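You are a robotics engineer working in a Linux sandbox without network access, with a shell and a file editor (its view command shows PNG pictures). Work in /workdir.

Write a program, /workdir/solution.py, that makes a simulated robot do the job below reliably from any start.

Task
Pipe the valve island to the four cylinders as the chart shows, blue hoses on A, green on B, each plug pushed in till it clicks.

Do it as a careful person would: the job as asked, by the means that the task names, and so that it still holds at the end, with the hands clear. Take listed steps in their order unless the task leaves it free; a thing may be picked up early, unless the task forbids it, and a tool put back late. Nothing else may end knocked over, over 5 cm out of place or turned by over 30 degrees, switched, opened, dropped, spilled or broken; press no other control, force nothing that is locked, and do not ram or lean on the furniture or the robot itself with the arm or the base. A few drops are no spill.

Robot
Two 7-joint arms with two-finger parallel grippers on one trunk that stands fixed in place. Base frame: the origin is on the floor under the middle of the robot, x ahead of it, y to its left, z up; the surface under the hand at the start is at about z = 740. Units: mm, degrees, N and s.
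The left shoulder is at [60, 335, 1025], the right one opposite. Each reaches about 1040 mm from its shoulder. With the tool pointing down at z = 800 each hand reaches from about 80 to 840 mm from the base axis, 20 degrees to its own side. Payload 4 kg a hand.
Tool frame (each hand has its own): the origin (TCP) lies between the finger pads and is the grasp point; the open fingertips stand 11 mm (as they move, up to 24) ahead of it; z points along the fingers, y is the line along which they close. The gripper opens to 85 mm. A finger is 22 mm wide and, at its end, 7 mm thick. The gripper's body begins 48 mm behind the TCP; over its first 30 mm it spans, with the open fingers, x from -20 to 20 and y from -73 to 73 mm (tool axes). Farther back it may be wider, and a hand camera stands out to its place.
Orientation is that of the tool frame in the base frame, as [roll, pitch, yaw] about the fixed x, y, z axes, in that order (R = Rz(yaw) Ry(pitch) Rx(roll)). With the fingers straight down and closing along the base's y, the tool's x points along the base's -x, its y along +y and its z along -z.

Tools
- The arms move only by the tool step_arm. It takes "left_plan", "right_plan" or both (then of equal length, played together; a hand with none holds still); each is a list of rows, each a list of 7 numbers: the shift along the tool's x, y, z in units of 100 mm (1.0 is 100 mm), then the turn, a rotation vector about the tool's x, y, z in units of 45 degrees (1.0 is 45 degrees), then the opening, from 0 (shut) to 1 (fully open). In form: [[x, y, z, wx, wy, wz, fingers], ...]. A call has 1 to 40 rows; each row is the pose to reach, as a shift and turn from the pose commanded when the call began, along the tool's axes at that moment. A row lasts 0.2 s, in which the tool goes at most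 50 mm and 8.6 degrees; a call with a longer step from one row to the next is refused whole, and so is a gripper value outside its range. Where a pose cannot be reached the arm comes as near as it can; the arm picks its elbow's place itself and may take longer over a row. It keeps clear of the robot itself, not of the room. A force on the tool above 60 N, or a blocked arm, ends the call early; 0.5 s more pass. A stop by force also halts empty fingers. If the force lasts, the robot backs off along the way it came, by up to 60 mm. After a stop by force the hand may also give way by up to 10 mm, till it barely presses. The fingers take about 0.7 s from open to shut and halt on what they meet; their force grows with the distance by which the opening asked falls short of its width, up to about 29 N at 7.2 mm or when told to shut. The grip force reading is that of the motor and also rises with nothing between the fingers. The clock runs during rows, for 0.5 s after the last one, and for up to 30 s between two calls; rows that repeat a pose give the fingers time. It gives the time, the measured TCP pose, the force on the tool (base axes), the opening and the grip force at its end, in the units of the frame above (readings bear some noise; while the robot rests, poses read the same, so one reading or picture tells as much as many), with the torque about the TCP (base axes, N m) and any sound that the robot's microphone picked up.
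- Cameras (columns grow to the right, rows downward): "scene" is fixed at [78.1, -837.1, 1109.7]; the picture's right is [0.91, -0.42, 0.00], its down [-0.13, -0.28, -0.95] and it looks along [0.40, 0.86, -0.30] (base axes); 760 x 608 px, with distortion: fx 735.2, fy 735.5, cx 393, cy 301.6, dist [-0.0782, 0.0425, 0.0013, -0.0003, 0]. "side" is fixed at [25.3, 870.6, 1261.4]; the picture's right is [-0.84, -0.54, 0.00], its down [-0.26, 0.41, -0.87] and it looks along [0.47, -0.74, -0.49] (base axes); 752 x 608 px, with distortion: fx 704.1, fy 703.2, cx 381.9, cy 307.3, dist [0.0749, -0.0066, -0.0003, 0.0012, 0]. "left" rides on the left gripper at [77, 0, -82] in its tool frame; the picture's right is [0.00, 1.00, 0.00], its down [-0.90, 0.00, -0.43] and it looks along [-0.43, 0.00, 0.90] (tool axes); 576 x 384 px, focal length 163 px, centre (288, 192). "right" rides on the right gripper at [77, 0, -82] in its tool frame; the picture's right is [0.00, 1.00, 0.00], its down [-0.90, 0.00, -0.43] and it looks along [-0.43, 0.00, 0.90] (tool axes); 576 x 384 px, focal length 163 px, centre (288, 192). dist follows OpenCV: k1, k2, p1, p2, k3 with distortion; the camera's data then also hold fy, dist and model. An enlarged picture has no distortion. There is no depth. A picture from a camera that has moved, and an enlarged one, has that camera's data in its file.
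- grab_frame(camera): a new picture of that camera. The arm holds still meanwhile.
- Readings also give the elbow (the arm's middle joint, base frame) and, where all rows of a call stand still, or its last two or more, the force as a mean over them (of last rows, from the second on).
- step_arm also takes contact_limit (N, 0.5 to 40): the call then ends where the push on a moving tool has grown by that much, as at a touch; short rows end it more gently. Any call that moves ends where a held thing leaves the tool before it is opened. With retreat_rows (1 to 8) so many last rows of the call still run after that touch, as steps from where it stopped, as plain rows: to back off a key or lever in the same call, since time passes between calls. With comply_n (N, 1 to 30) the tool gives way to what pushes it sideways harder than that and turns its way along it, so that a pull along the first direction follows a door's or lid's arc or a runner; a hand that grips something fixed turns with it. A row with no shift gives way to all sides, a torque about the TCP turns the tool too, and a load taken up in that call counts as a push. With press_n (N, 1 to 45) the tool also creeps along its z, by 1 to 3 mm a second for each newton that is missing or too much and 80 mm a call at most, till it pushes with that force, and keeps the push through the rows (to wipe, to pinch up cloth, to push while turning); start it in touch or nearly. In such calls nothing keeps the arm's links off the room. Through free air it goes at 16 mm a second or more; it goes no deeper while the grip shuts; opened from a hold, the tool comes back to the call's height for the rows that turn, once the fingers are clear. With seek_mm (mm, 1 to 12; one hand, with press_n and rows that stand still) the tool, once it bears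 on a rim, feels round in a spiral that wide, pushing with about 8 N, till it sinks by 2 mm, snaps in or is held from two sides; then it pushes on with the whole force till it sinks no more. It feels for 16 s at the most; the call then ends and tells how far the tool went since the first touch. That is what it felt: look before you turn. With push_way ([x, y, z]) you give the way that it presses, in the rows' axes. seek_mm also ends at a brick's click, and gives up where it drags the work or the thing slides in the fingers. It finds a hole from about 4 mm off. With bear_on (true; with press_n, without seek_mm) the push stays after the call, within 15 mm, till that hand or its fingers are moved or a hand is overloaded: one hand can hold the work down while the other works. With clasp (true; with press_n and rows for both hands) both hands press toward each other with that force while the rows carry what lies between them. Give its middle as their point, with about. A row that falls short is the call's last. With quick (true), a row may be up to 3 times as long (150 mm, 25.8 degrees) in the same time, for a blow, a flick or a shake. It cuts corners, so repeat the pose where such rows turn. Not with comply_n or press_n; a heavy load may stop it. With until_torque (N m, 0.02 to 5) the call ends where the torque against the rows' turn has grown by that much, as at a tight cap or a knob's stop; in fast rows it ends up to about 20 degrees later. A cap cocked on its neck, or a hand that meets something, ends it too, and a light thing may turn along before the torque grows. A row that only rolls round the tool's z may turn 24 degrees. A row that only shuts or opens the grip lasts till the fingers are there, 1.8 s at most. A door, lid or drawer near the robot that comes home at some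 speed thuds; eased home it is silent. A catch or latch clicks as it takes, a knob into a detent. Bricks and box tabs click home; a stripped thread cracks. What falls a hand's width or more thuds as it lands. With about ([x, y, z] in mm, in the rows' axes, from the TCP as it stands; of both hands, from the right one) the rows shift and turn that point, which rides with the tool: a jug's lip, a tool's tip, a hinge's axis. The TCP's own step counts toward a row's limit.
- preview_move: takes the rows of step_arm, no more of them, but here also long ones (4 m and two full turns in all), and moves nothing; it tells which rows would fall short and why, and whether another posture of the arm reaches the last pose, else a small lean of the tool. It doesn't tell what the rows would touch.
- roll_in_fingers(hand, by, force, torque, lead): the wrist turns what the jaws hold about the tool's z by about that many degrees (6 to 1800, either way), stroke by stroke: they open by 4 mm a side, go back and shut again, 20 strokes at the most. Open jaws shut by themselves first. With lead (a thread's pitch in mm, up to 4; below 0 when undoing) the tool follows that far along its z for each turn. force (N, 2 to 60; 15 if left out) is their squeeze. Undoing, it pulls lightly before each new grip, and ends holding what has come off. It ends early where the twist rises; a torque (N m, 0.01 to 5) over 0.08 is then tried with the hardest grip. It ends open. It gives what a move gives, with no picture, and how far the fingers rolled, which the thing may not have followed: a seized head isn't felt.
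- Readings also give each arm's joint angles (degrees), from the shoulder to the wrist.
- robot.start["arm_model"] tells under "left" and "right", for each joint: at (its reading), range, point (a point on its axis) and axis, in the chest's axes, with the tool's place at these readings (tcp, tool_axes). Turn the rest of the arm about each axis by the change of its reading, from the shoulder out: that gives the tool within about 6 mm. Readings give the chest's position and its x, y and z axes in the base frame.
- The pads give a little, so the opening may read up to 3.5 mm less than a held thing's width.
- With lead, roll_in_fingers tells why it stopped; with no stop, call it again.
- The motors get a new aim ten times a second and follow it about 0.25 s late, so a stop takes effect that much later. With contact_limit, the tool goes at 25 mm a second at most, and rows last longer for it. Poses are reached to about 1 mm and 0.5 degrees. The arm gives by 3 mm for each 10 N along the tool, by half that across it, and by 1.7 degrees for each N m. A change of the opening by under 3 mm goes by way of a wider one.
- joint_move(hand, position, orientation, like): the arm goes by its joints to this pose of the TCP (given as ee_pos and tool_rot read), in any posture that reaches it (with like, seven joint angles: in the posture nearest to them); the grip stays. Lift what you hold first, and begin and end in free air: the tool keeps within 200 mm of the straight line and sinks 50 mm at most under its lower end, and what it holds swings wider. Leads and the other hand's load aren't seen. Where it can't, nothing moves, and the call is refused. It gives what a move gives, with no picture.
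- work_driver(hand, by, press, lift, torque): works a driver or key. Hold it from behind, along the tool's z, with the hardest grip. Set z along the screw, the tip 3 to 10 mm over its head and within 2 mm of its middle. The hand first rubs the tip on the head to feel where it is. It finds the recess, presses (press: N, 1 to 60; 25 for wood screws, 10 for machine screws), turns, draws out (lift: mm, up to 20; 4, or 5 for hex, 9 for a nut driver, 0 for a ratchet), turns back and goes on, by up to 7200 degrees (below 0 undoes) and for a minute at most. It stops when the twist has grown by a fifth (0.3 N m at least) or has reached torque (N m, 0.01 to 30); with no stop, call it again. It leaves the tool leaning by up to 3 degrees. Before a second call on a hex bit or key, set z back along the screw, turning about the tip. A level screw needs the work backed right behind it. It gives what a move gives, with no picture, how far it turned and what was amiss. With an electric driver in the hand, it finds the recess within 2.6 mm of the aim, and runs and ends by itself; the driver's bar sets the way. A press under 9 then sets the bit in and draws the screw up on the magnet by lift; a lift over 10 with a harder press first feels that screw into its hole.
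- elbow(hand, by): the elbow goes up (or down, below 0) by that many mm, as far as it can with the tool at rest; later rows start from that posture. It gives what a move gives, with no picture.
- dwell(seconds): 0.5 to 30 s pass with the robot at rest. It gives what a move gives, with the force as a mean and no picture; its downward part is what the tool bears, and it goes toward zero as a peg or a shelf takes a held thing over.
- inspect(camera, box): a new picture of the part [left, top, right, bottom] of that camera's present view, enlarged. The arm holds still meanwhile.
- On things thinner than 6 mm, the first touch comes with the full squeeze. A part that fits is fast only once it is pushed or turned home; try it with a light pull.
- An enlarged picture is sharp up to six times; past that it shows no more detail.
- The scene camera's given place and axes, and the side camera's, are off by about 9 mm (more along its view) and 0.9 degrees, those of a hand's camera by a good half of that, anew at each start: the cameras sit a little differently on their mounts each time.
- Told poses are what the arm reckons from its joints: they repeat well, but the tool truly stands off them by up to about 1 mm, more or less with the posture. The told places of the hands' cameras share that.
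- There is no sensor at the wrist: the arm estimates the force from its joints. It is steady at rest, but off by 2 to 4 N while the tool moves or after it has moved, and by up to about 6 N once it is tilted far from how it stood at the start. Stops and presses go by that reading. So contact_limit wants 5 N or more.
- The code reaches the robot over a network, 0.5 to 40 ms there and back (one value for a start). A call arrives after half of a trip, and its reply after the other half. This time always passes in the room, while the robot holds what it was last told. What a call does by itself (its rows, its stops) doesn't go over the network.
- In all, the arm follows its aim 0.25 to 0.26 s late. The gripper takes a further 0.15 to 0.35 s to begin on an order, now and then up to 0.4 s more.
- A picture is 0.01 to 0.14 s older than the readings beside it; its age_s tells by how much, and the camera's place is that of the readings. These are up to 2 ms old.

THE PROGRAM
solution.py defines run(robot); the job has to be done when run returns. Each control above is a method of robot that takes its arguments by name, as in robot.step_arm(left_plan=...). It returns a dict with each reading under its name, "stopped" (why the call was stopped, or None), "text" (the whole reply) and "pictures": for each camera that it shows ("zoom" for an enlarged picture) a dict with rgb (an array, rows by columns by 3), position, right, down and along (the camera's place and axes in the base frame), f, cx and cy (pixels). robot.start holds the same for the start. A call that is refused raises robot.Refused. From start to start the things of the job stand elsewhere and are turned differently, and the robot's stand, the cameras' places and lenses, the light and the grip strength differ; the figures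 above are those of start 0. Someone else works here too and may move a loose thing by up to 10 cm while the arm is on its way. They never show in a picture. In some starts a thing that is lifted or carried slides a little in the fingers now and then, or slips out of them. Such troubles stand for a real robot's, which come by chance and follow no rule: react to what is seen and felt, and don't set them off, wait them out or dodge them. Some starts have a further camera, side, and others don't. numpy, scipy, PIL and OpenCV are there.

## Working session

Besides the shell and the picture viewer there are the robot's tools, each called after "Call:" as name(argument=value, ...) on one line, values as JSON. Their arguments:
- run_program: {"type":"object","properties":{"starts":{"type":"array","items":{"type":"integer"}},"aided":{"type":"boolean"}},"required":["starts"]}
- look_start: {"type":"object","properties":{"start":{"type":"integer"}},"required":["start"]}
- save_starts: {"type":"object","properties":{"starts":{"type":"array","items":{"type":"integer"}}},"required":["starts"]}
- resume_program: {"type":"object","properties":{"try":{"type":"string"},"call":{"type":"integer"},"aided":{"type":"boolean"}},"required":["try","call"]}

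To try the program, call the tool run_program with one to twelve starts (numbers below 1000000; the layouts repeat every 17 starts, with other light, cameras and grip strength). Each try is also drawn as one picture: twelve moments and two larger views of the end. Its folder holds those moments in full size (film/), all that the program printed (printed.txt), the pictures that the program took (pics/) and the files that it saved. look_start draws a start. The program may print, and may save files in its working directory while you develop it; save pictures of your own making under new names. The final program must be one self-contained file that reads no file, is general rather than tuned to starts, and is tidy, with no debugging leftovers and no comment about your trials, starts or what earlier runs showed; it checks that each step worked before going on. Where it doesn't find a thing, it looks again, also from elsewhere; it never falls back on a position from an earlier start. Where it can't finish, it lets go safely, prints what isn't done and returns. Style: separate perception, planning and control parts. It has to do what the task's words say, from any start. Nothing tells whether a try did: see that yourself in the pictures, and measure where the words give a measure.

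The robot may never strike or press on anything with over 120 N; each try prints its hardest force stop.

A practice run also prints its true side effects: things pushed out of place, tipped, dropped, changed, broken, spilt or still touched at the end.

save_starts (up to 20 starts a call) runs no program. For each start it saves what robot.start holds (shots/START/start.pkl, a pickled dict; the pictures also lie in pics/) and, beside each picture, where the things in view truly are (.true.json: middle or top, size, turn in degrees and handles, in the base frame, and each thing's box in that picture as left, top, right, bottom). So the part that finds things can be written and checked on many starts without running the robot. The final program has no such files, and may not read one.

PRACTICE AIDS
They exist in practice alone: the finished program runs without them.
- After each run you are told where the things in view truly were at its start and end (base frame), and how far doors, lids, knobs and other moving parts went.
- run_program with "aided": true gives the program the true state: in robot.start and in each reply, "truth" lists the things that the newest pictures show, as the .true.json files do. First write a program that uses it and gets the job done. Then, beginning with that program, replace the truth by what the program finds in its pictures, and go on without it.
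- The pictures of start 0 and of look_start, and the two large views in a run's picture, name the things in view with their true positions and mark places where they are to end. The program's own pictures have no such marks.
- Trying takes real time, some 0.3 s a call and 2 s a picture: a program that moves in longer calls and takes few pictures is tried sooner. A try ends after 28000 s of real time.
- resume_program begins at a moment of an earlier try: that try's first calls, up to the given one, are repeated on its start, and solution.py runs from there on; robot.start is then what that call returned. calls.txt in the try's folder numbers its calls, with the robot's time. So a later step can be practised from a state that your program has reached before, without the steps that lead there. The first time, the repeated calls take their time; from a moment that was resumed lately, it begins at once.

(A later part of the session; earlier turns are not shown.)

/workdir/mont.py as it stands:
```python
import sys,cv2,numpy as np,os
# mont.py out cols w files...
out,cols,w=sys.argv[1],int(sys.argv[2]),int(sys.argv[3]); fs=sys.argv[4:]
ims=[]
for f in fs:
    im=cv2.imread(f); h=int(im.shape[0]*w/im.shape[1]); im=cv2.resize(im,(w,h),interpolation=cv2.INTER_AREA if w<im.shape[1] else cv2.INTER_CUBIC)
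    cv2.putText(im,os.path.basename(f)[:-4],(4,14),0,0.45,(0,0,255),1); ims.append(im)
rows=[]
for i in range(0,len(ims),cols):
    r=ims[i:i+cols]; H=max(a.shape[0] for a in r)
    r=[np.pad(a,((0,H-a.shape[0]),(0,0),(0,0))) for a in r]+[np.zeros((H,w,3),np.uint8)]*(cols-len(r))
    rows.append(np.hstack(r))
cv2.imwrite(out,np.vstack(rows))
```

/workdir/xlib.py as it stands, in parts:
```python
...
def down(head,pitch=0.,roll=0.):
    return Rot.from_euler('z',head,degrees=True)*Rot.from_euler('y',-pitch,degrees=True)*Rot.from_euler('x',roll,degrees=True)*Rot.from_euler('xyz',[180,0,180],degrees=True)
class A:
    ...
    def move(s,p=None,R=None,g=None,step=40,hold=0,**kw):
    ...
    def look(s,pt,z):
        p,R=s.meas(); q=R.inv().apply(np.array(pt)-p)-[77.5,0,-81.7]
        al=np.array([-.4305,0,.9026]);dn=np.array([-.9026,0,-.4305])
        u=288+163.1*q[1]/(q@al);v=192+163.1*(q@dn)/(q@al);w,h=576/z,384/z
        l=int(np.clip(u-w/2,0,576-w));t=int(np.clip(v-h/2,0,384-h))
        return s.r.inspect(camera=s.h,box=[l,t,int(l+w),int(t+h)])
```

```bash
cd /workdir
cat xlib.py - > solution.py <<'E'
def run(robot):
    L=A(robot,'left');R=A(robot,'right')
    def job(a,guess,side,py,look=False):
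        a.move([guess[0],guess[1],880],down(90*side),g=30/85)
        r=a.look([*guess,747],2)
        t=min((t for t in r['truth']['things'] if 'plug' in t['name']) if isinstance(r['truth'],dict) else (t for t in r['truth'] if 'plug' in t['name']),key=lambda t:np.hypot(*(np.array(t['centre'][:2])-guess)))
        print(t)
        hd=90*side+t['yaw']; d=np.array([np.cos(np.radians(hd)),np.sin(np.radians(hd)),0]); c=np.array(t['centre'])-6.5*d
        a.move([c[0],c[1],790],down(hd)); a.move([c[0],c[1],765],step=10,hold=1)
        tip=lambda:a.p+a.R.apply([-8,0,18])
        a.look(tip(),6)
        a.move(g=0,hold=3); a.look(tip(),6)
        a.move(a.p+[0,0,60],step=15)
        a.move([480,py,824],down(0),step=20)
        a.move([497,py,804.2],step=10,hold=2); a.look(tip(),4)
        if look: robot.inspect(camera='scene',box=[300,200,450,320])
        for x in np.arange(502,522,1.5):
            a.move([x,py,804.2],hold=2)
            if 'click' in a.st['text'] or a.st[a.h+'_ft_force'][0]<-35: break
        print([l for l in a.st['text'].split('\n') if 'click' in l])
        a.look(tip(),4)
        a.move(a.p+[1.5,0,0],hold=2)
        a.move(a.p-[3,0,0],hold=2);a.move(a.p-[2,0,0],hold=2); a.move(a.p+[2,0,0],hold=2)
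        a.move(g=20/85,hold=3)
        a.move(a.p+[-3,0,70],step=15); a.look([520,py,786],3)
        robot.grab_frame(camera=a.h)
    L.move([300,450,1000],down(30))
    job(R,[483,67],-1,116.4,True)
    R.move([300,-400,1000],down(-30))
    job(L,[541,450],1,214.5)
    L.move([300,450,1000],down(30))
    robot.grab_frame(camera='side')
E
```

```text
(no output)
```

Call:
run_program(starts=[0], aided=true)

```text
start 0: the program ran to its end; ended at 83 s after 73 calls; force stops 0; side effects: none; picture: runs/004_start0/film.png
truly, at the start (base frame, mm): blue air hose middle [398.0, 330.0, 743.0]; blue hose plug middle [399.0, 514.0, 747.0], turned 3.0 degrees; blue hose plug middle [346.0, 153.0, 747.0], turned -14.0 degrees; green air hose middle [389.0, 310.0, 745.0]; green hose plug middle [334.0, 488.0, 747.0], turned 16.0 degrees; green hose plug middle [411.0, 125.0, 747.0], turned 8.0 degrees; blue air hose middle [448.0, 266.0, 743.0]; blue hose plug middle [436.0, 453.0, 747.0], turned 0.0 degrees; blue hose plug middle [436.0, 80.0, 747.0], turned 0.0 degrees; green air hose middle [519.0, 251.0, 743.0]; green hose plug middle [541.0, 436.0, 747.0], turned -18.0 degrees; green hose plug middle [483.0, 67.0, 747.0], turned -9.0 degrees; blue air hose middle [318.0, -58.0, 743.0]; blue hose plug middle [289.0, 127.0, 747.0], turned 3.0 degrees; blue hose plug middle [326.0, -245.0, 747.0], turned 6.0 degrees; green air hose middle [371.0, -146.0, 743.0]
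truly, at the end (base frame, mm): blue air hose middle [398.0, 330.0, 743.0]; blue hose plug middle [399.0, 514.0, 747.0], turned 3.0 degrees; blue hose plug middle [346.0, 153.0, 747.0], turned -14.0 degrees; green air hose middle [389.0, 310.0, 745.0]; green hose plug middle [334.0, 488.0, 747.0], turned 16.0 degrees; green hose plug middle [411.0, 125.0, 747.0], turned 8.0 degrees; blue air hose middle [448.0, 266.0, 743.0]; blue hose plug middle [436.0, 453.0, 747.0], turned 0.0 degrees; blue hose plug middle [436.0, 80.0, 747.0], turned 0.0 degrees; green air hose middle [442.0, 92.0, 757.0]; green hose plug middle [525.0, 213.0, 786.0], turned -90.0 degrees; green hose plug middle [482.0, -77.0, 747.0], turned 38.0 degrees; blue air hose middle [318.0, -58.0, 743.0]; blue hose plug middle [289.0, 127.0, 747.0], turned 3.0 degrees; blue hose plug middle [326.0, -245.0, 747.0], turned 6.0 degrees; green air hose middle [371.0, -146.0, 743.0]
   8  40 158] {}
l t60.4(1.0s) [507.2 214.2 804.7] e [ 0.7 -0.3  0.5] [ 0.1 -0.3  0.1] F [-1.5, -1.5, -0.2] g 15.3 28.4 j [  9  39  -8 102   8  40 158] {}
l t61.6(1.1s) [507.9 214.3 805.2] e [-0.1 -0.2  1. ] [ 0.1 -0.3  0.1] F [-2.1, -1.5, -0.1] g 15.3 28.6 j [  9  39  -8 102   8  40 158] {}
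l t62.7(1.0s) [510.  213.5 805.1] e [ 0.5 -1.   0.9] [ 0.  -0.4  0.1] F [-2.1, -1.1, 0.3] g 15.3 28.6 j [  9  39  -8 101   8  40 158] {}
l t63.8(1.4s) [510.8 213.8 805.6] e [-0.2 -0.7  1.4] [-0.1 -0.2 -0.2] F [-3.5, -1.3, 1.1] g 15.3 29.2 j [  8  39  -9 101   8  40 158] {}
l t65.0(1.0s) [512.6 213.8 805.4] e [ 0.1 -0.7  1.2] [-0.1 -0.2 -0.1] F [-2.6, -1.0, 0.7] g 15.3 28.4 j [  8  39  -9 101   8  40 158] {}
l t66.1(0.9s) [513.5 213.9 805.5] e [-0.5 -0.6  1.3] [-0.1 -0.2 -0.2] F [-4.5, -1.9, 1.0] g 15.3 28.7 j [  8  39  -9 100   8  41 159] {}
l t67.2(0.9s) [514.1 213.9 805.6] e [-1.4 -0.6  1.4] [-0.  -0.1 -0.2] F [-5.2, -1.6, 1.2] g 15.3 28.7 j [  8  39  -9 100   8  41 158] {}
l t68.3(1.0s) [514.6 213.8 805.6] e [-2.4 -0.7  1.4] [-0.   0.  -0.1] F [-7.0, -0.7, 2.2] g 15.3 28.9 j [  8  39  -9 100   8  41 158] {}
l t69.4(1.5s) [515.5 214.  805.4] e [-3.  -0.5  1.2] [ 0.   0.1 -0.2] F [-9.5, -1.4, 3.7] g 15.3 28.7 j [  8  40  -9 100   8  42 159] {}
l t70.6(0.7s) [515.7 214.  805.5] e [-4.3 -0.5  1.3] [ 0.   0.2 -0.2] F [-10.1, -1.1, 3.8] g 15.3 29.1 j [  8  40  -9 100   8  42 159] {}
l t71.7(1.0s) [516.1 213.9 805.7] e [-5.4 -0.6  1.5] [ 0.   0.3 -0.3] F [-11.6, -1.2, 4.7] g 15.3 29.1 j [  8  40  -9  99   8  42 159] {}
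[]
l t72.8(1.5s) [518.9 213.8 805.6] e [-4.1 -0.7  1.4] [ 0.   0.2 -0.2] F [-9.1, 0.2, 3.4] g 15.3 29.0 j [  8  40  -9  99   8  42 159] {}
l t74.0(0.9s) [518.8 213.8 805.4] e [-1.2 -0.7  1.2] [-0.   0.  -0.1] F [-6.1, 0.4, 2.2] g 15.3 29.0 j [  8  40  -9  99   8  42 159] {'heard': 'snap'}
l t75.1(1.7s) [518.7 213.8 805.3] e [ 0.7 -0.7  1.1] [-0.1 -0.3 -0.1] F [-2.8, 0.3, 1.0] g 15.3 28.8 j [  8  40  -9 100   9  41 158] {}
l t76.2(1.0s) [518.8 213.8 805.4] e [-1.2 -0.7  1.2] [-0.   0.  -0.1] F [-6.1, 0.4, 2.4] g 15.3 28.9 j [  8  40  -9  99   9  42 159] {}
l t78.4(1.7s) [518.8 213.8 805.4] e [-1.2 -0.7  1.2] [-0.1  0.  -0.2] F [0.1, 2.1, -0.6] g 19.5 0.0 j [  8  40  -9  99   9  42 159] {}
l t79.9(0.9s) [517.7 214.1 874.9] e [ 0.7 -0.4  0.7] [-0.1 -0.1 -0.1] F [-0.8, 0.0, 1.2] g 19.5 0.0 j [  7  33 -11  96   8  52 159] {}
l t82.8(1.6s) [ 300.   449.9 1000.3] e [ 0.  -0.1  0.3] [-0.11 -0.41 -0.2 ] F [1.7, 0.0, 0.2] g 19.5 0.0 j [ -6  -3  21 118   1  64 176] {}
```

```bash
cd /workdir; head -42 runs/004_start0/printed.txt | sed 's/ j \[[^]]*\]//' | cut -c1-170; python3 mont.py tmp/a.png 4 420 $(ls runs/004_start0/pics/*.png | tail -n +5)
```

```text
l t2.8(1.2s) [300.4 450.1 999.9] e [ 0.4  0.1 -0.1] [ 0.01 -0.22 -0.  ] F [0.5, -0.1, -0.9] g 85.2 0.1 {}
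r t5.8(1.2s) [482.8  67.1 880. ] e [-0.2  0.1  0. ] [-0.   0.1 -0. ] F [-0.8, 0.8, 0.8] g 29.7 0.0 {}
{'name': 'green hose plug', 'centre': [483.0, 67.0, 747.0], 'size': [15.0, 13.0, 45.0], 'yaw': -9.0, 'tilt': 90, 'foot_top_z': [740.0, 753.0]}
r t6.9(0.6s) [484.5  72.9 789.2] e [ 0.48 -0.52 -0.8 ] [-0.33 -0.15 -0.2 ] F [-2.1, -0.4, -1.2] g 29.7 0.1 {}
r t8.2(0.6s) [480.5  76.2 770.7] e [-3.52  2.78  5.7 ] [ 0.31 -1.87  0.19] F [-6.9, -0.9, 11.6] g 30.0 1.1 {}
r t10.2(1.3s) [482.3  75.4 770.9] e [-1.72  1.98  5.9 ] [ 0.34 -1.67 -0.11] F [-7.3, -1.6, 10.2] g 13.5 28.9 {}
r t11.4(0.9s) [484.1  72.3 787.7] e [  0.08  -1.12 -37.3 ] [ 0.17 -0.23 -0.3 ] F [-0.1, -0.7, 2.0] g 0.0 23.6 {'stopped': 'stopped in row 4 (right hand): the held thing l
r t14.5(2.0s) [479.5 116.2 823.3] e [-0.5 -0.2 -0.7] [-0.  0.  0.] F [0.5, -0.8, 0.1] g 0.0 23.1 {}
r t16.1(0.8s) [496.2 116.7 803.5] e [-0.8  0.3 -0.7] [-0.   0.  -0.2] F [-0.4, -1.2, 1.0] g 0.0 22.7 {}
r t17.2(0.6s) [501.4 116.3 803.3] e [-0.6 -0.1 -0.9] [-0.   0.  -0.2] F [-1.6, -0.4, 1.7] g 0.0 22.8 {}
r t18.4(1.0s) [502.4 116.9 803.6] e [-1.1  0.5 -0.6] [-0.   0.  -0.2] F [0.2, -0.5, 0.4] g 0.0 23.0 {}
r t19.5(0.5s) [504.7 115.9 803.6] e [-0.3 -0.5 -0.6] [-0.   0.  -0.2] F [0.7, -1.1, -0.6] g 0.0 23.1 {}
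r t20.6(0.5s) [505.7 116.4 803.5] e [-0.8  0.  -0.7] [-0.   0.  -0.2] F [0.4, 0.3, 0.5] g 0.0 23.0 {}
r t21.7(0.5s) [506.9 115.9 803.5] e [-1.1 -0.5 -0.7] [-0.  -0.1 -0.2] F [0.3, -0.9, -0.3] g 0.0 23.1 {}
r t22.9(0.5s) [508.9 116.1 803.6] e [-0.6 -0.3 -0.6] [-0.  -0.1 -0.2] F [0.3, 0.2, -0.7] g 0.0 23.1 {}
r t24.0(1.0s) [510.4 116.6 803.4] e [-0.6  0.2 -0.8] [-0.   0.  -0.2] F [-0.7, -0.4, -0.5] g 0.0 23.1 {}
r t25.1(0.5s) [511.4 115.9 803.5] e [-1.1 -0.5 -0.7] [-0.   0.  -0.2] F [-0.7, -0.3, -1.4] g 0.0 23.0 {}
r t26.2(0.5s) [513.2 116.4 803.6] e [-0.8  0.  -0.6] [-0.   0.  -0.2] F [-1.6, 0.2, 1.2] g 0.0 23.1 {}
r t27.4(0.6s) [514.4 116.8 803.5] e [-1.1  0.4 -0.7] [-0.   0.  -0.2] F [-2.3, 0.1, 0.3] g 0.0 23.5 {}
r t28.5(0.5s) [516.  116.7 803.3] e [-1.   0.3 -0.9] [-0.   0.  -0.2] F [-1.1, 0.6, 0.4] g 0.0 22.7 {}
r t29.6(1.1s) [517.3 116.2 803.5] e [-1.2 -0.2 -0.7] [-0.   0.  -0.2] F [-1.1, -0.8, 0.6] g 0.0 23.0 {}
r t30.7(0.6s) [518.9 116.5 803.9] e [-1.1  0.1 -0.3] [-0.   0.  -0.2] F [-1.6, -0.2, 0.6] g 0.0 23.9 {}
r t31.9(0.8s) [521.  116.8 803.6] e [-0.5  0.4 -0.6] [-0.   0.  -0.2] F [0.4, -1.0, 1.6] g 0.0 22.5 {}
[]
r t33.0(0.7s) [522.2 116.1 803.5] e [-0.8 -0.3 -0.7] [-0.  -0.1 -0.2] F [1.1, -0.4, 1.5] g 0.0 23.0 {}
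r t34.1(0.6s) [519.9 116.1 803.6] e [-0.1 -0.3 -0.6] [-0.  -0.1 -0.2] F [0.1, -1.4, -1.0] g 0.0 23.4 {}
r t35.2(1.1s) [517.6 116.1 803.6] e [-0.4 -0.3 -0.6] [-0.  -0.1 -0.2] F [1.1, -0.6, 0.1] g 0.0 22.9 {}
r t36.4(0.6s) [519.  116.5 803.3] e [-1.   0.1 -0.9] [-0.   0.  -0.2] F [0.3, -0.4, -1.7] g 0.0 23.1 {}
r t38.1(0.7s) [519.3 116.5 803.6] e [-0.7  0.1 -0.6] [-0.   0.  -0.2] F [-0.6, -2.3, -0.2] g 20.1 0.1 {}
r t39.8(0.8s) [516.3 116.7 873.9] e [-0.7  0.3 -0.3] [-0.  -0.1 -0.1] F [0.1, 0.5, 1.1] g 20.1 0.0 {}
r t43.3(1.9s) [ 299.9 -399.7 1001.6] e [-0.1  0.3  1.6] [ 0.21 -0.24 -0.1 ] F [-1.0, -1.3, 0.2] g 20.1 0.0 {}
l t45.6(0.9s) [542.1 449.6 880.6] e [ 1.1 -0.4  0.6] [ 0.3 -0.1  0.1] F [-0.4, 0.3, 0.1] g 30.3 0.1 {}
{'name': 'green hose plug', 'centre': [541.0, 436.0, 747.0], 'size': [15.0, 13.0, 45.0], 'yaw': -14.0, 'tilt': 90, 'foot_top_z': [740.0, 753.0]}
l t46.8(0.6s) [540.4 430.1 790.5] e [0.97 0.41 0.5 ] [ 0.02 -0.32 -0.2 ] F [-0.4, -0.4, 2.4] g 30.3 0.0 {}
l t48.1(0.7s) [540.1 429.8 766.1] e [0.67 0.11 1.1 ] [-0.   -0.41 -0.1 ] F [-1.5, 1.6, 1.1] g 30.3 0.0 {}
l t49.8(1.1s) [540.1 429.8 766.2] e [0.67 0.11 1.2 ] [-0.   -0.41 -0.1 ] F [-1.8, 1.6, 1.5] g 15.3 28.4 {}
l t51.5(1.8s) [540.3 430.  826.5] e [0.87 0.31 1.5 ] [ 0.17 -0.15 -0.1 ] F [0.4, 0.4, -0.4] g 15.3 28.8 {}
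l t54.4(4.4s) [481.  215.3 824. ] e [1.  0.8 0. ] [ 0.2 -0.3  0.2] F [0.8, 0.9, 0.4] g 15.3 28.9 {}
l t55.9(2.2s) [497.7 214.8 803.9] e [ 0.7  0.3 -0.3] [ 0.1 -0.3  0.2] F [-0.6, 0.6, 0.4] g 15.3 28.8 {}
l t57.1(1.2s) [502.8 215.1 804.2] e [0.8 0.6 0. ] [ 0.1 -0.3  0.2] F [-0.6, 0.3, 0.1] g 15.3 29.3 {}
l t58.2(1.6s) [504.4 214.5 804.4] e [0.9 0.  0.2] [ 0.1 -0.3  0.2] F [-0.1, 0.7, -0.5] g 15.3 29.3 {}
l t59.3(0.9s) [505.6 214.9 804.3] e [0.6 0.4 0.1] [ 0.1 -0.3  0.2] F [0.0, 0.5, -0.9] g 15.3 28.2 {}
```

View /workdir/tmp/a.png

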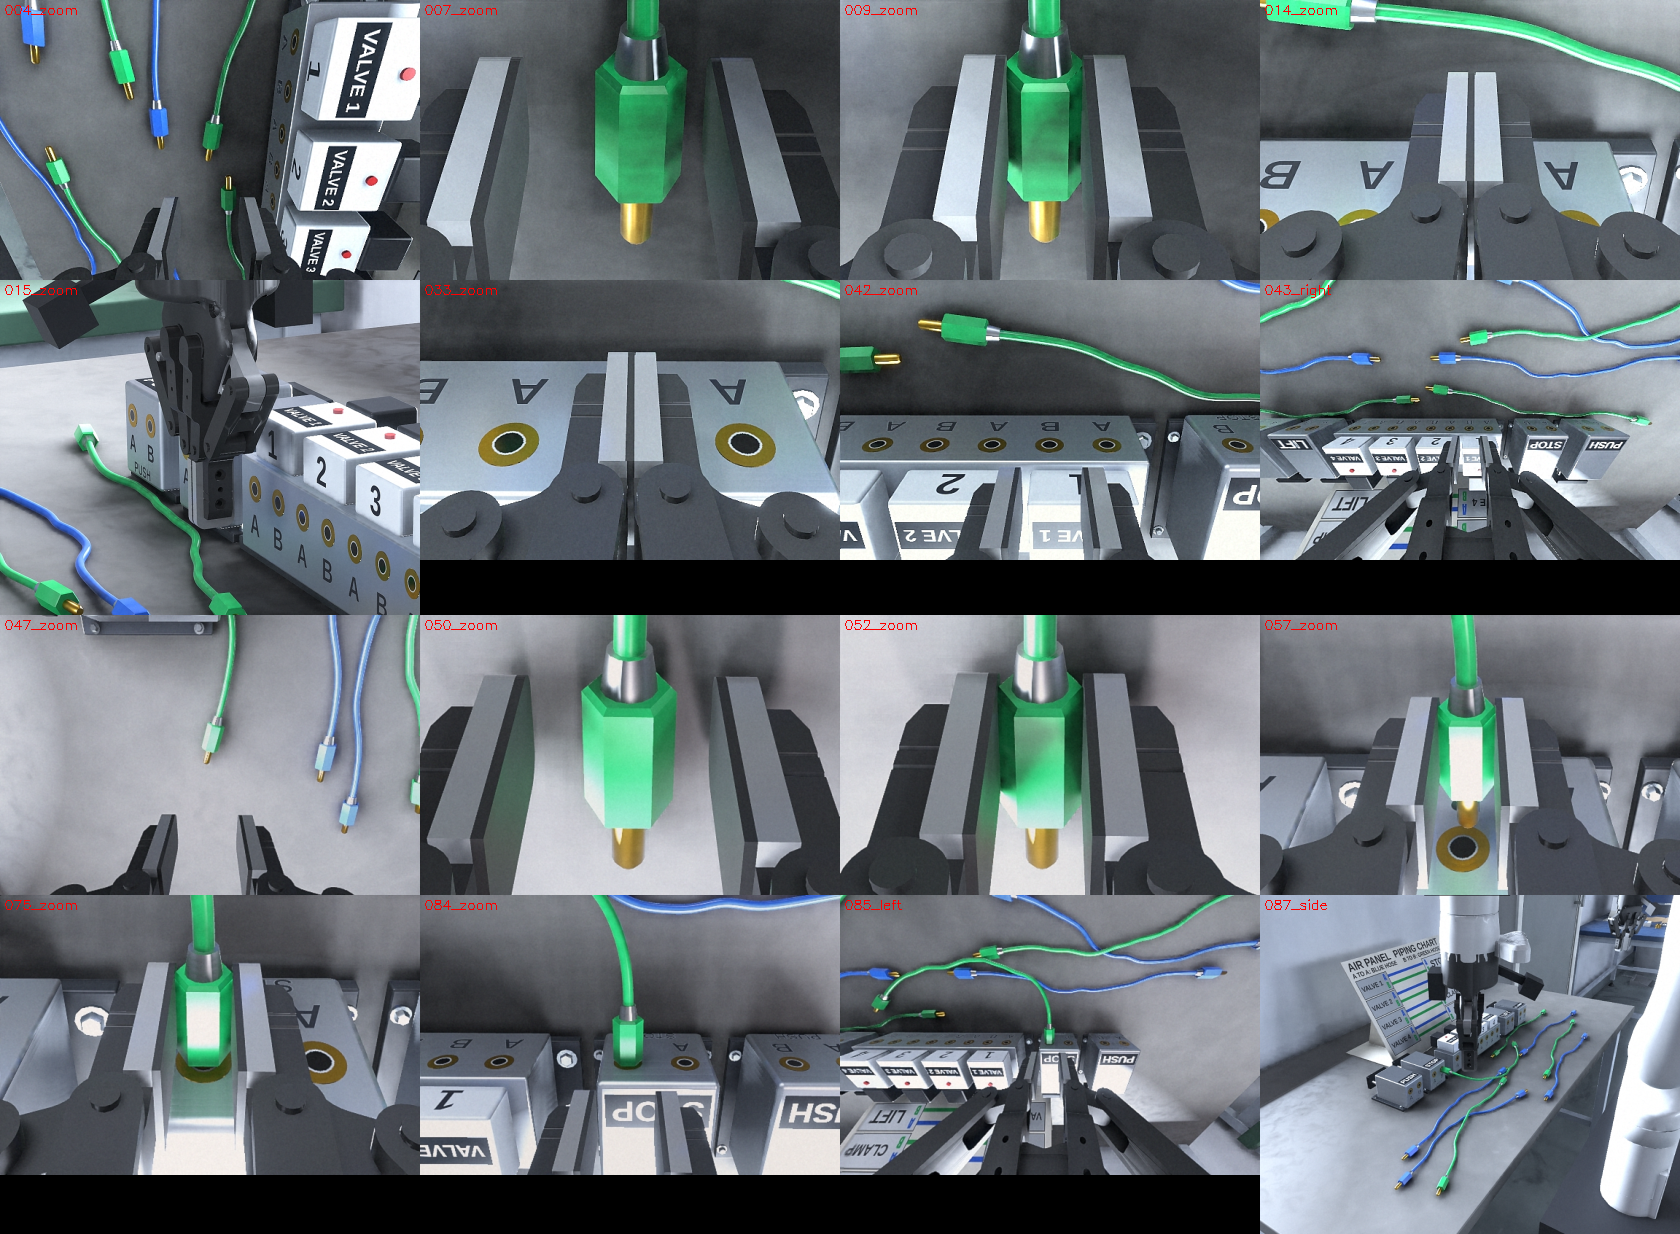

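```bash
cd /workdir
mkdir -p src dev; cat > src/a_head.py <<'E'
"""Pipe a valve island to four cylinders, as the chart behind them shows.

The program finds the row of ports and calibrates each hand camera on it, reads
the chart against the cylinders' labels, and then fits one hose after another:
look, grip a plug, line it up with its port, push it home, tug it, let go.

Units are mm, degrees and N. Parts: geometry, perception, planning, control, job.
"""
import itertools
from dataclasses import dataclass, field, replace

import cv2
import numpy as np
from scipy import ndimage
from scipy.optimize import least_squares
from scipy.spatial import cKDTree
from scipy.spatial.transform import Rotation

# =============================================================================
# Geometry: the sizes of the parts, frames and poses
# =============================================================================

TABLE_Z = 740.0
UP = np.array([0.0, 0.0, 1.0])
SIDES = {"left": 1, "right": -1}
COLOURS = ("blue", "green")                 # of the hoses on ports A and B

# The ports from left to right, measured from the island's middle; A comes before B.
PORT_OFFSETS = np.array([290, 260, 203, 173, 105, 75, 45, 15,
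                         -15, -45, -75, -105, -173, -203, -260, -290], float)
VALVE_PORTS = (4, 6, 8, 10)                 # port A of valves 1 to 4
CYLINDER_PORTS = (0, 2, 12, 14)             # port A of each cylinder
PORT_HEIGHT = 46.0
RING_RADII = (3.9, 7.3)
CYLINDER_HEIGHT = 60.0

# A plug is a hexagonal body with a brass stem ahead and a ferrule behind.
# Its frame sits in the middle of the body, with x toward the stem.
BODY_HALF = 12.0
BODY_RADIUS = 7.5
BODY_FLAT = 6.5
STEM_RADIUS = 3.0
TIP = 26.0
TAIL = 19.0
TUBE_RADIUS = 3.0
TUBE_LENGTH = 335.0

FINGER_REACH = 23.8                         # from the TCP to the nearly shut fingertips
FULL_OPENING = 85.0
FINGERS_DOWN = np.diag([-1.0, 1.0, -1.0])


def unit(vector):
    return vector / np.linalg.norm(vector, axis=-1, keepdims=True)


def distance(a, b):
    return float(np.linalg.norm(np.subtract(a, b)))


def wrap(angle):
    return (angle + 180.0) % 360.0 - 180.0


def ramp(value, low, high):
    return np.clip((value - low) / (high - low), 0.0, 1.0)


def level(heading):
    """The level unit vector with this heading."""
    angle = np.radians(heading)
    return np.stack([np.cos(angle), np.sin(angle), np.zeros_like(angle)], axis=-1)


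def heading_of(vector):
    return float(np.degrees(np.arctan2(vector[1], vector[0])))


def attitude(heading, pitch=0.0, roll=0.0):
    """Axes whose x has this heading and rises by pitch, rolled about that x."""
    return Rotation.from_euler("ZYX", [heading, -pitch, roll], degrees=True).as_matrix()


def from_rotvec(vector):
    return Rotation.from_rotvec(vector, degrees=True).as_matrix()


def to_rotvec(matrix):
    return Rotation.from_matrix(matrix).as_rotvec(degrees=True)


@dataclass(eq=False)
class Frame:
    """A place and three axes (the matrix's columns) in the base frame."""
    origin: np.ndarray
    axes: np.ndarray

    def world(self, local):
        return self.origin + np.asarray(local, float) @ self.axes.T

    def local(self, world):
        return (np.asarray(world, float) - self.origin) @ self.axes

    def shifted(self, shift):
        return Frame(self.origin + shift, self.axes)

    @property
    def heading(self):
        return heading_of(self.axes[:, 0])


def tool_pose(point, heading, pitch=0.0, roll=0.0, spot=(0.0, 0.0, 0.0)):
    """The fingers-down pose that puts the tool's spot at point, camera behind."""
    axes = attitude(heading, pitch, roll) @ FINGERS_DOWN
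    return Frame(np.asarray(point, float) - axes @ np.asarray(spot, float), axes)


def port_point(panel, port):
    """A port's mouth. The panel's frame lies on the table under the middle of
    the ports' face, with x into the face and y to the left."""
    return panel.world([0.0, PORT_OFFSETS[port], PORT_HEIGHT])


E
cat > src/b_view.py <<'E'
# =============================================================================
# Perception
# =============================================================================

class View:
    """A hand camera's picture, its pose and its maps of the colours that matter."""

    def __init__(self, picture, mount):
        self.rgb = np.asarray(picture["rgb"])
        self.focal = float(picture["f"])
        self.centre = np.array([picture["cx"], picture["cy"]], float) - 0.5
        axes = np.column_stack([picture[key] for key in ("right", "down", "along")])
        self.told = Frame(np.array(picture["position"], float),
                          Rotation.from_matrix(axes).as_matrix())
        self.camera = mounted(self.told, mount)
        self.tints = tint_maps(self.rgb)

    def project(self, points):
        local = self.camera.local(points)
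        return self.centre + self.focal * local[..., :2] / np.maximum(local[..., 2:], 1.0)

    def rays(self, pixels):
        flat = (np.asarray(pixels, float) - self.centre) / self.focal
        return unit(np.concatenate([flat, np.ones_like(flat[..., :1])], -1)) @ self.camera.axes.T

    def at_height(self, pixels, z):
        rays = self.rays(pixels)
        return self.camera.origin + rays * (z - self.camera.origin[2]) / np.minimum(rays[..., 2:], -0.02)

    def shows(self, points, margin=0.0):
        pixels = self.project(points)
        size = np.array(self.rgb.shape[1::-1])
        return np.all((pixels >= margin) & (pixels <= size - 1 - margin), axis=-1)

    def tint_at(self, name, points):
        return sample(self.tints[name], self.project(points))


def mounted(told, mount):
    """A camera's true frame, from its told one and the error of its mount."""
    return Frame(told.world(mount[3:]), told.axes @ from_rotvec(mount[:3]))


def sample(image, pixels):
    return ndimage.map_coordinates(image, [pixels[..., 1], pixels[..., 0]], order=1)


def grid(xs, ys, zs):
    """All points with these coordinates; axes of length one are dropped."""
    return np.squeeze(np.stack(np.meshgrid(xs, ys, zs, indexing="ij"), axis=-1)).astype(float)


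def tint_maps(rgb):
    """How strongly each pixel is blue, green or brass, once the cast is taken out."""
    image = cv2.GaussianBlur(rgb.astype(np.float32), (0, 0), 0.7)
    grey = image.mean(axis=2)
    usable = (grey > 35) & (image.max(axis=2) < 235)
    if usable.sum() > 1000:
        cast = np.median(image[usable] / grey[usable][:, None], axis=0)
        burnt = ramp(image.min(axis=2), 200.0, 240.0)[..., None]
        image = image / (cast + (1.0 - cast) * burnt)
    red, green, blue = np.moveaxis(image, 2, 0)
    scale = image.max(axis=2) + 25.0
    cool = np.maximum(np.maximum(green, blue) - red, 0.0)
    bluish = ramp((blue - green) / (cool + 5.0), -0.15, 0.1)
    return {"blue": cool / scale * bluish,
            "green": cool / scale * (1.0 - bluish),
            "brass": np.maximum(np.minimum(red, 1.25 * green) - blue, 0.0) / scale,
            "grey": grey}


# ---- The panel and the cameras' mounts ---------------------------------------

def find_panel(view, table_z):
    """The panel's rough frame from a view of the whole row of ports, or None."""
    mask = (view.tints["brass"] > 0.16).astype(np.uint8)
    _, _, stats, centres = cv2.connectedComponentsWithStats(cv2.dilate(mask, np.ones((2, 2))))
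    spots = view.at_height(centres[1:][stats[1:, 4] >= 14], table_z + PORT_HEIGHT)[:, :2]
    if len(spots) < 10:
        return None
    tree = cKDTree(spots)
    best, best_score = None, 0.0
    for left, right in itertools.permutations(spots, 2):
        span = distance(left, right)
        if span < 140 or left[1] - right[1] < 0.7 * span:
            continue
        spans = PORT_OFFSETS[:, None] - PORT_OFFSETS
        for i, j in np.argwhere(np.abs(spans / span - 1.0) < 0.07):
            ports = left + np.outer(PORT_OFFSETS - PORT_OFFSETS[i], left - right) / spans[i, j]
            score = np.sum(1.0 - ramp(tree.query(ports)[0], 3.0, 8.0))
            if score > best_score:
                best, best_score = ports, score
    if best_score < 10.5:
        return None
    return Frame(np.append(best.mean(axis=0), table_z), attitude(heading_of(best[0] - best[-1]) - 90.0))


def find_ring(view, panel, port, reach, likeness=0.8):
    """Where a port's brass ring lies on the face, within reach of its place, or None."""
    step, border = 0.25, 9.0
    mouth = Frame(port_point(panel, port), panel.axes)
    if not view.shows(mouth.world(grid(0, [-8, 8], [-8, 8]))).all():
        return None
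    ticks = np.arange(-border, border + step / 2, step)
    radius = np.hypot(*np.meshgrid(ticks, ticks))
    ring = ((radius > RING_RADII[0]) & (radius < RING_RADII[1])).astype(np.float32)
    ticks = np.arange(-border - reach, border + reach + step / 2, step)
    patch = ramp(view.tint_at("brass", mouth.world(grid(0, ticks, ticks))), 0.03, 0.3)
    match = cv2.matchTemplate(patch.astype(np.float32), cv2.GaussianBlur(ring, (0, 0), 1.5),
                              cv2.TM_CCOEFF_NORMED)
    i, j = np.unravel_index(np.argmax(match), match.shape)
    if match[i, j] < likeness or min(i, j) == 0 or max(i, j) == len(match) - 1:
        return None
    peak = np.array([i + peak_offset(match[i - 1:i + 2, j]), j + peak_offset(match[i, j - 1:j + 2])])
    return mouth.world([0.0, *(peak * step - reach)])


def peak_offset(three):
    before, at, after = three
    return 0.5 * (after - before) / np.maximum(2.0 * at - before - after, 1e-9)


def adjust(panel, mount, sightings, table_z):
    """Fit the panel's frame and a camera's mount to (view, port, pixel) sightings.

    Gives both and the median miss in mm.
    """
    def frame(x):
        return Frame(x[:3], attitude(x[3]))

    def misses(x):
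        placed, turn = frame(x), from_rotvec(x[4:7])
        found = []
        for view, port, pixel in sightings:
            local = (view.told.local(port_point(placed, port)) - x[7:]) @ turn
            found.append((local[:2] / local[2] - (pixel - view.centre) / view.focal) * 170.0)
        return np.concatenate(found)

    def residuals(x):
        return np.concatenate([misses(x) / 0.7, x[4:7] / 0.6, x[7:] / 5.0, [(x[2] - table_z) / 0.5]])

    x = least_squares(residuals, np.r_[panel.origin, panel.heading, mount], loss="soft_l1", f_scale=2.0).x
    return frame(x), x[4:], float(np.median(np.abs(misses(x))))


E
cat > src/f_arm.py <<'E'
# =============================================================================
# Control
# =============================================================================

class Arm:
    """One arm with its gripper and camera, and the panel as this arm reckons it."""

    # Elbow out and wrist turned over: the hand can then face to either side.
    POSTURES = {"left": (-10, 40, -55, 100, -140, -75, -45),
                "right": (-10, 40, -55, 100, -140, -75, -45)}

    def __init__(self, robot, name):
        self.robot, self.name, self.side = robot, name, SIDES[name]
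        self.reply = robot.start
        self.opening = self.width
        self.sounds = []
        self.mount = np.zeros(6)
        self.panel = None
        self.table_z = TABLE_Z
        self.lens = View(robot.grab_frame(camera=name)["pictures"][name], self.mount)
        self.lens.camera = Frame(self.pose.local(self.lens.told.origin), self.pose.axes.T @ self.lens.told.axes)

    # ---- Readings ----

    def reading(self, key):
        return np.array(self.reply[f"{self.name}_{key}"], float)

    @property
    def pose(self):
        axes = Rotation.from_euler("xyz", self.reading("tool_rot"), degrees=True).as_matrix()
        return Frame(self.reading("ee_pos"), axes)

    @property
    def width(self):
        return float(self.reading("grip_width"))

    def look(self, point, zoom):
        """A picture round a point, enlarged so many times."""
        full = np.array(self.lens.rgb.shape[1::-1])
        size = np.round(full / zoom)
        corner = np.clip(np.round(self.lens.project(self.pose.local(point)) - size / 2), 0, full - size)
        reply = self.robot.inspect(camera=self.name, box=[int(v) for v in (*corner, *(corner + size))])
        return View(reply["pictures"]["zoom"], self.mount)

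    # ---- Moves ----

    def note(self, reply):
        self.reply = reply
        if reply.get("heard"):
            self.sounds.append(str(reply["heard"]))
        return not reply["stopped"]

    def rows(self, start, poses):
        grip = float(np.clip(self.opening / FULL_OPENING, 0.0, 1.0))
        return [[*(start.local(pose.origin) / 100.0).tolist(),
                 *(to_rotvec(start.axes.T @ pose.axes) / 45.0).tolist(), grip] for pose in poses]

    def move(self, *waypoints, opening=None, speed=220.0, rest=0, **options):
        """Go through the waypoints and rest for so many rows. False if stopped early."""
        if opening is not None:
            self.opening = opening
        poses = interpolate([self.pose, *waypoints], 0.2 * speed) + [waypoints[-1]] * rest
        while poses:
            start = self.pose
            poses = interpolate([start, poses[0]], 48.0) + poses[1:]
            part = list(itertools.takewhile(lambda pose: turn_between(start, pose) < 170.0, poses[:40]))
            plan = {f"{self.name}_plan": self.rows(start, part)}
            if not self.note(self.robot.step_arm(**plan, **options)):
                return False
            poses = poses[len(part):]
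        return True

    def take_posture(self, pose, joints):
        """Swing to a pose in the posture nearest to these joint angles."""
        angles = Rotation.from_matrix(pose.axes).as_euler("xyz", degrees=True)
        try:
            return self.note(self.robot.joint_move(hand=self.name, position=pose.origin.tolist(),
                                                   orientation=angles.tolist(), like=[float(j) for j in joints]))
        except self.robot.Refused:
            return False


def turn_between(a, b):
    return float(np.linalg.norm(to_rotvec(a.axes.T @ b.axes)))


def interpolate(waypoints, stride):
    """Poses along the waypoints, each within one row's reach of the one before."""
    poses = []
    for a, b in zip(waypoints, waypoints[1:]):
        turn = to_rotvec(a.axes.T @ b.axes)
        count = int(max(distance(a.origin, b.origin) / stride, np.linalg.norm(turn) / 8.3)) + 1
        poses += [Frame(a.origin + (b.origin - a.origin) * share, a.axes @ from_rotvec(turn * share))
                  for share in np.arange(1, count + 1) / count]
    return poses


E
cat > dev/log.py <<'E'

# ---------------- dev wrapper ----------------
import time as _time, pickle as _pickle, traceback as _tb
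np.set_printoptions(precision=1,suppress=True,linewidth=220)
_LOG=[None,0,0]
def log(*a):
    if _LOG[0] is None: _LOG[0]=open('log.txt','w')
    _LOG[0].write(' '.join(('%.2f'%x if isinstance(x,(float,np.floating)) else str(x)) for x in a)+'\n'); _LOG[0].flush()
class Spy:
    def __init__(s,r): s.r=r; s.start=r.start; s.Refused=r.Refused; s.n=0; s.t0=_time.time(); _LOG[0]=None
    def __getattr__(s,k):
        f=getattr(s.r,k)
        def g(**kw):
            s.n+=1; _LOG[1]=s.n
            try: r=f(**kw)
            except s.r.Refused as e:
                log('  #%d %s REFUSED %s'%(s.n,k,e)); raise
            s.last=r
            h=kw.get('hand') or ('left' if 'left_plan' in kw else 'right' if 'right_plan' in kw else None)
            if k=='preview_move': log('  #%d preview'%s.n,r['text'][:200])
            elif h: log('  #%d %s %s t%.0f/%.0f'%(s.n,k[:5],h[0],r['t'],_time.time()-s.t0),np.array(r[h+'_ee_pos']),np.round(r[h+'_tool_rot']).astype(int),'F',np.array(r[h+'_ft_force']),'g',r[h+'_grip_width'],'j',np.round(r[h+'_joint angles']).astype(int),r.get('heard') or '',(r['stopped'] or '')[:110])
            return r
        return g
_look=Arm.look
def _spy_look(self,point,zoom):
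    v=_look(self,point,zoom); r=self.robot.last; pic=dict(r['pictures']['zoom'])
    pic['rgb']=cv2.imencode('.jpg',pic['rgb'][:,:,::-1],[cv2.IMWRITE_JPEG_QUALITY,97,cv2.IMWRITE_JPEG_SAMPLING_FACTOR,cv2.IMWRITE_JPEG_SAMPLING_FACTOR_444])[1].tobytes()
    import sys
    who=sys._getframe(1).f_code.co_name; v.n=self.robot.n
    _pickle.dump(dict(n=v.n,pic=pic,mount=self.mount,who=who,arm=self.name,point=np.array(point),pose=(self.pose.origin,self.pose.axes),width=self.width,table=self.table_z,panel=self.panel and (self.panel.origin,self.panel.axes),truth=r.get('truth')),open('views.pkl','ab'))
    log('  #%d look %s'%(v.n,who))
    return v
Arm.look=_spy_look
_run=run
def run(robot):
    try: _run(Spy(robot))
    except Exception: log(_tb.format_exc()); raise
E
cat > dev/survey.py <<'E'
def run(robot):
    arms=[Arm(robot,n) for n in SIDES]
    park=lambda a:tool_pose([380,a.side*400,1120],0)
    for a in arms: a.take_posture(park(a),a.POSTURES[a.name])
    for a in arms:
        s=a.side
        for x in (380,470,300):
            a.move(tool_pose([x,s*30,1050],0,20),opening=85,rest=1)
            v=a.look([x+200,0,786],1.8); panel=find_panel(v,740.)
            if panel: break
        log('panel',panel.origin,panel.heading)
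        sight=[]
        def add(v,reach):
            nonlocal panel
            n=0
            for p in range(16):
                q=find_ring(v,panel,p,reach)
                if q is not None: sight.append((v,p,v.project(q))); n+=1
            panel,a.mount,miss=adjust(panel,a.mount,sight,740.); a.panel=panel
            log('adj',n,panel.origin,panel.heading,a.mount,miss)
        add(v,10)
        if s>0:
            a.move(tool_pose(panel.world([-10,0,250]),panel.heading,40),rest=1); a.look(panel.world([170,0,110]),1.6)
        a.move(tool_pose(panel.world([-10,s*231,160]),panel.heading,10),rest=1); add(a.look(panel.world([5,s*231,55]),3),10)
        for y,ty,hd,pt in ((290,200,-45,10),(190,190,0,35),(70,140,45,10),(60,60,0,0)):
            a.move(tool_pose(panel.world([-60 if pt else -45,s*y,95]),panel.heading+s*hd,pt),rest=1); add(a.look(panel.world([0,s*ty,46]),2),10)
        for p in range(16):
            e=[]
            for v,q,px in sight[8:]:
                if q==p:
                    v.camera=mounted(v.told,a.mount); e.append(panel.local(v.at_height(px,panel.origin[2]+46))[:2]-[0,PORT_OFFSETS[p]])
            if len(e)>1: log('port',p,len(e),np.median(e,0))
        cam=a.lens.camera.origin
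        a.move(tool_pose(panel.world([-130,s*250,480]),panel.heading,-10,spot=cam),opening=24,rest=1); a.look(panel.world([-130,s*250,0]),2.4)
        a.look(panel.world([-130,s*250,0]),1)
        a.move(park(a))
E
cat > build.sh <<'E'
#!/bin/bash
# build.sh final | dev [extra files]
cd /workdir
if [ "$1" = final ]; then cat src/*.py > solution.py; else shift; cat src/*.py "$@" dev/log.py > solution.py; fi
cat src/*.py > lib.py; python3 -m py_compile solution.py
E
chmod +x build.sh; ./build.sh dev dev/survey.py
```

```text
(no output)
```

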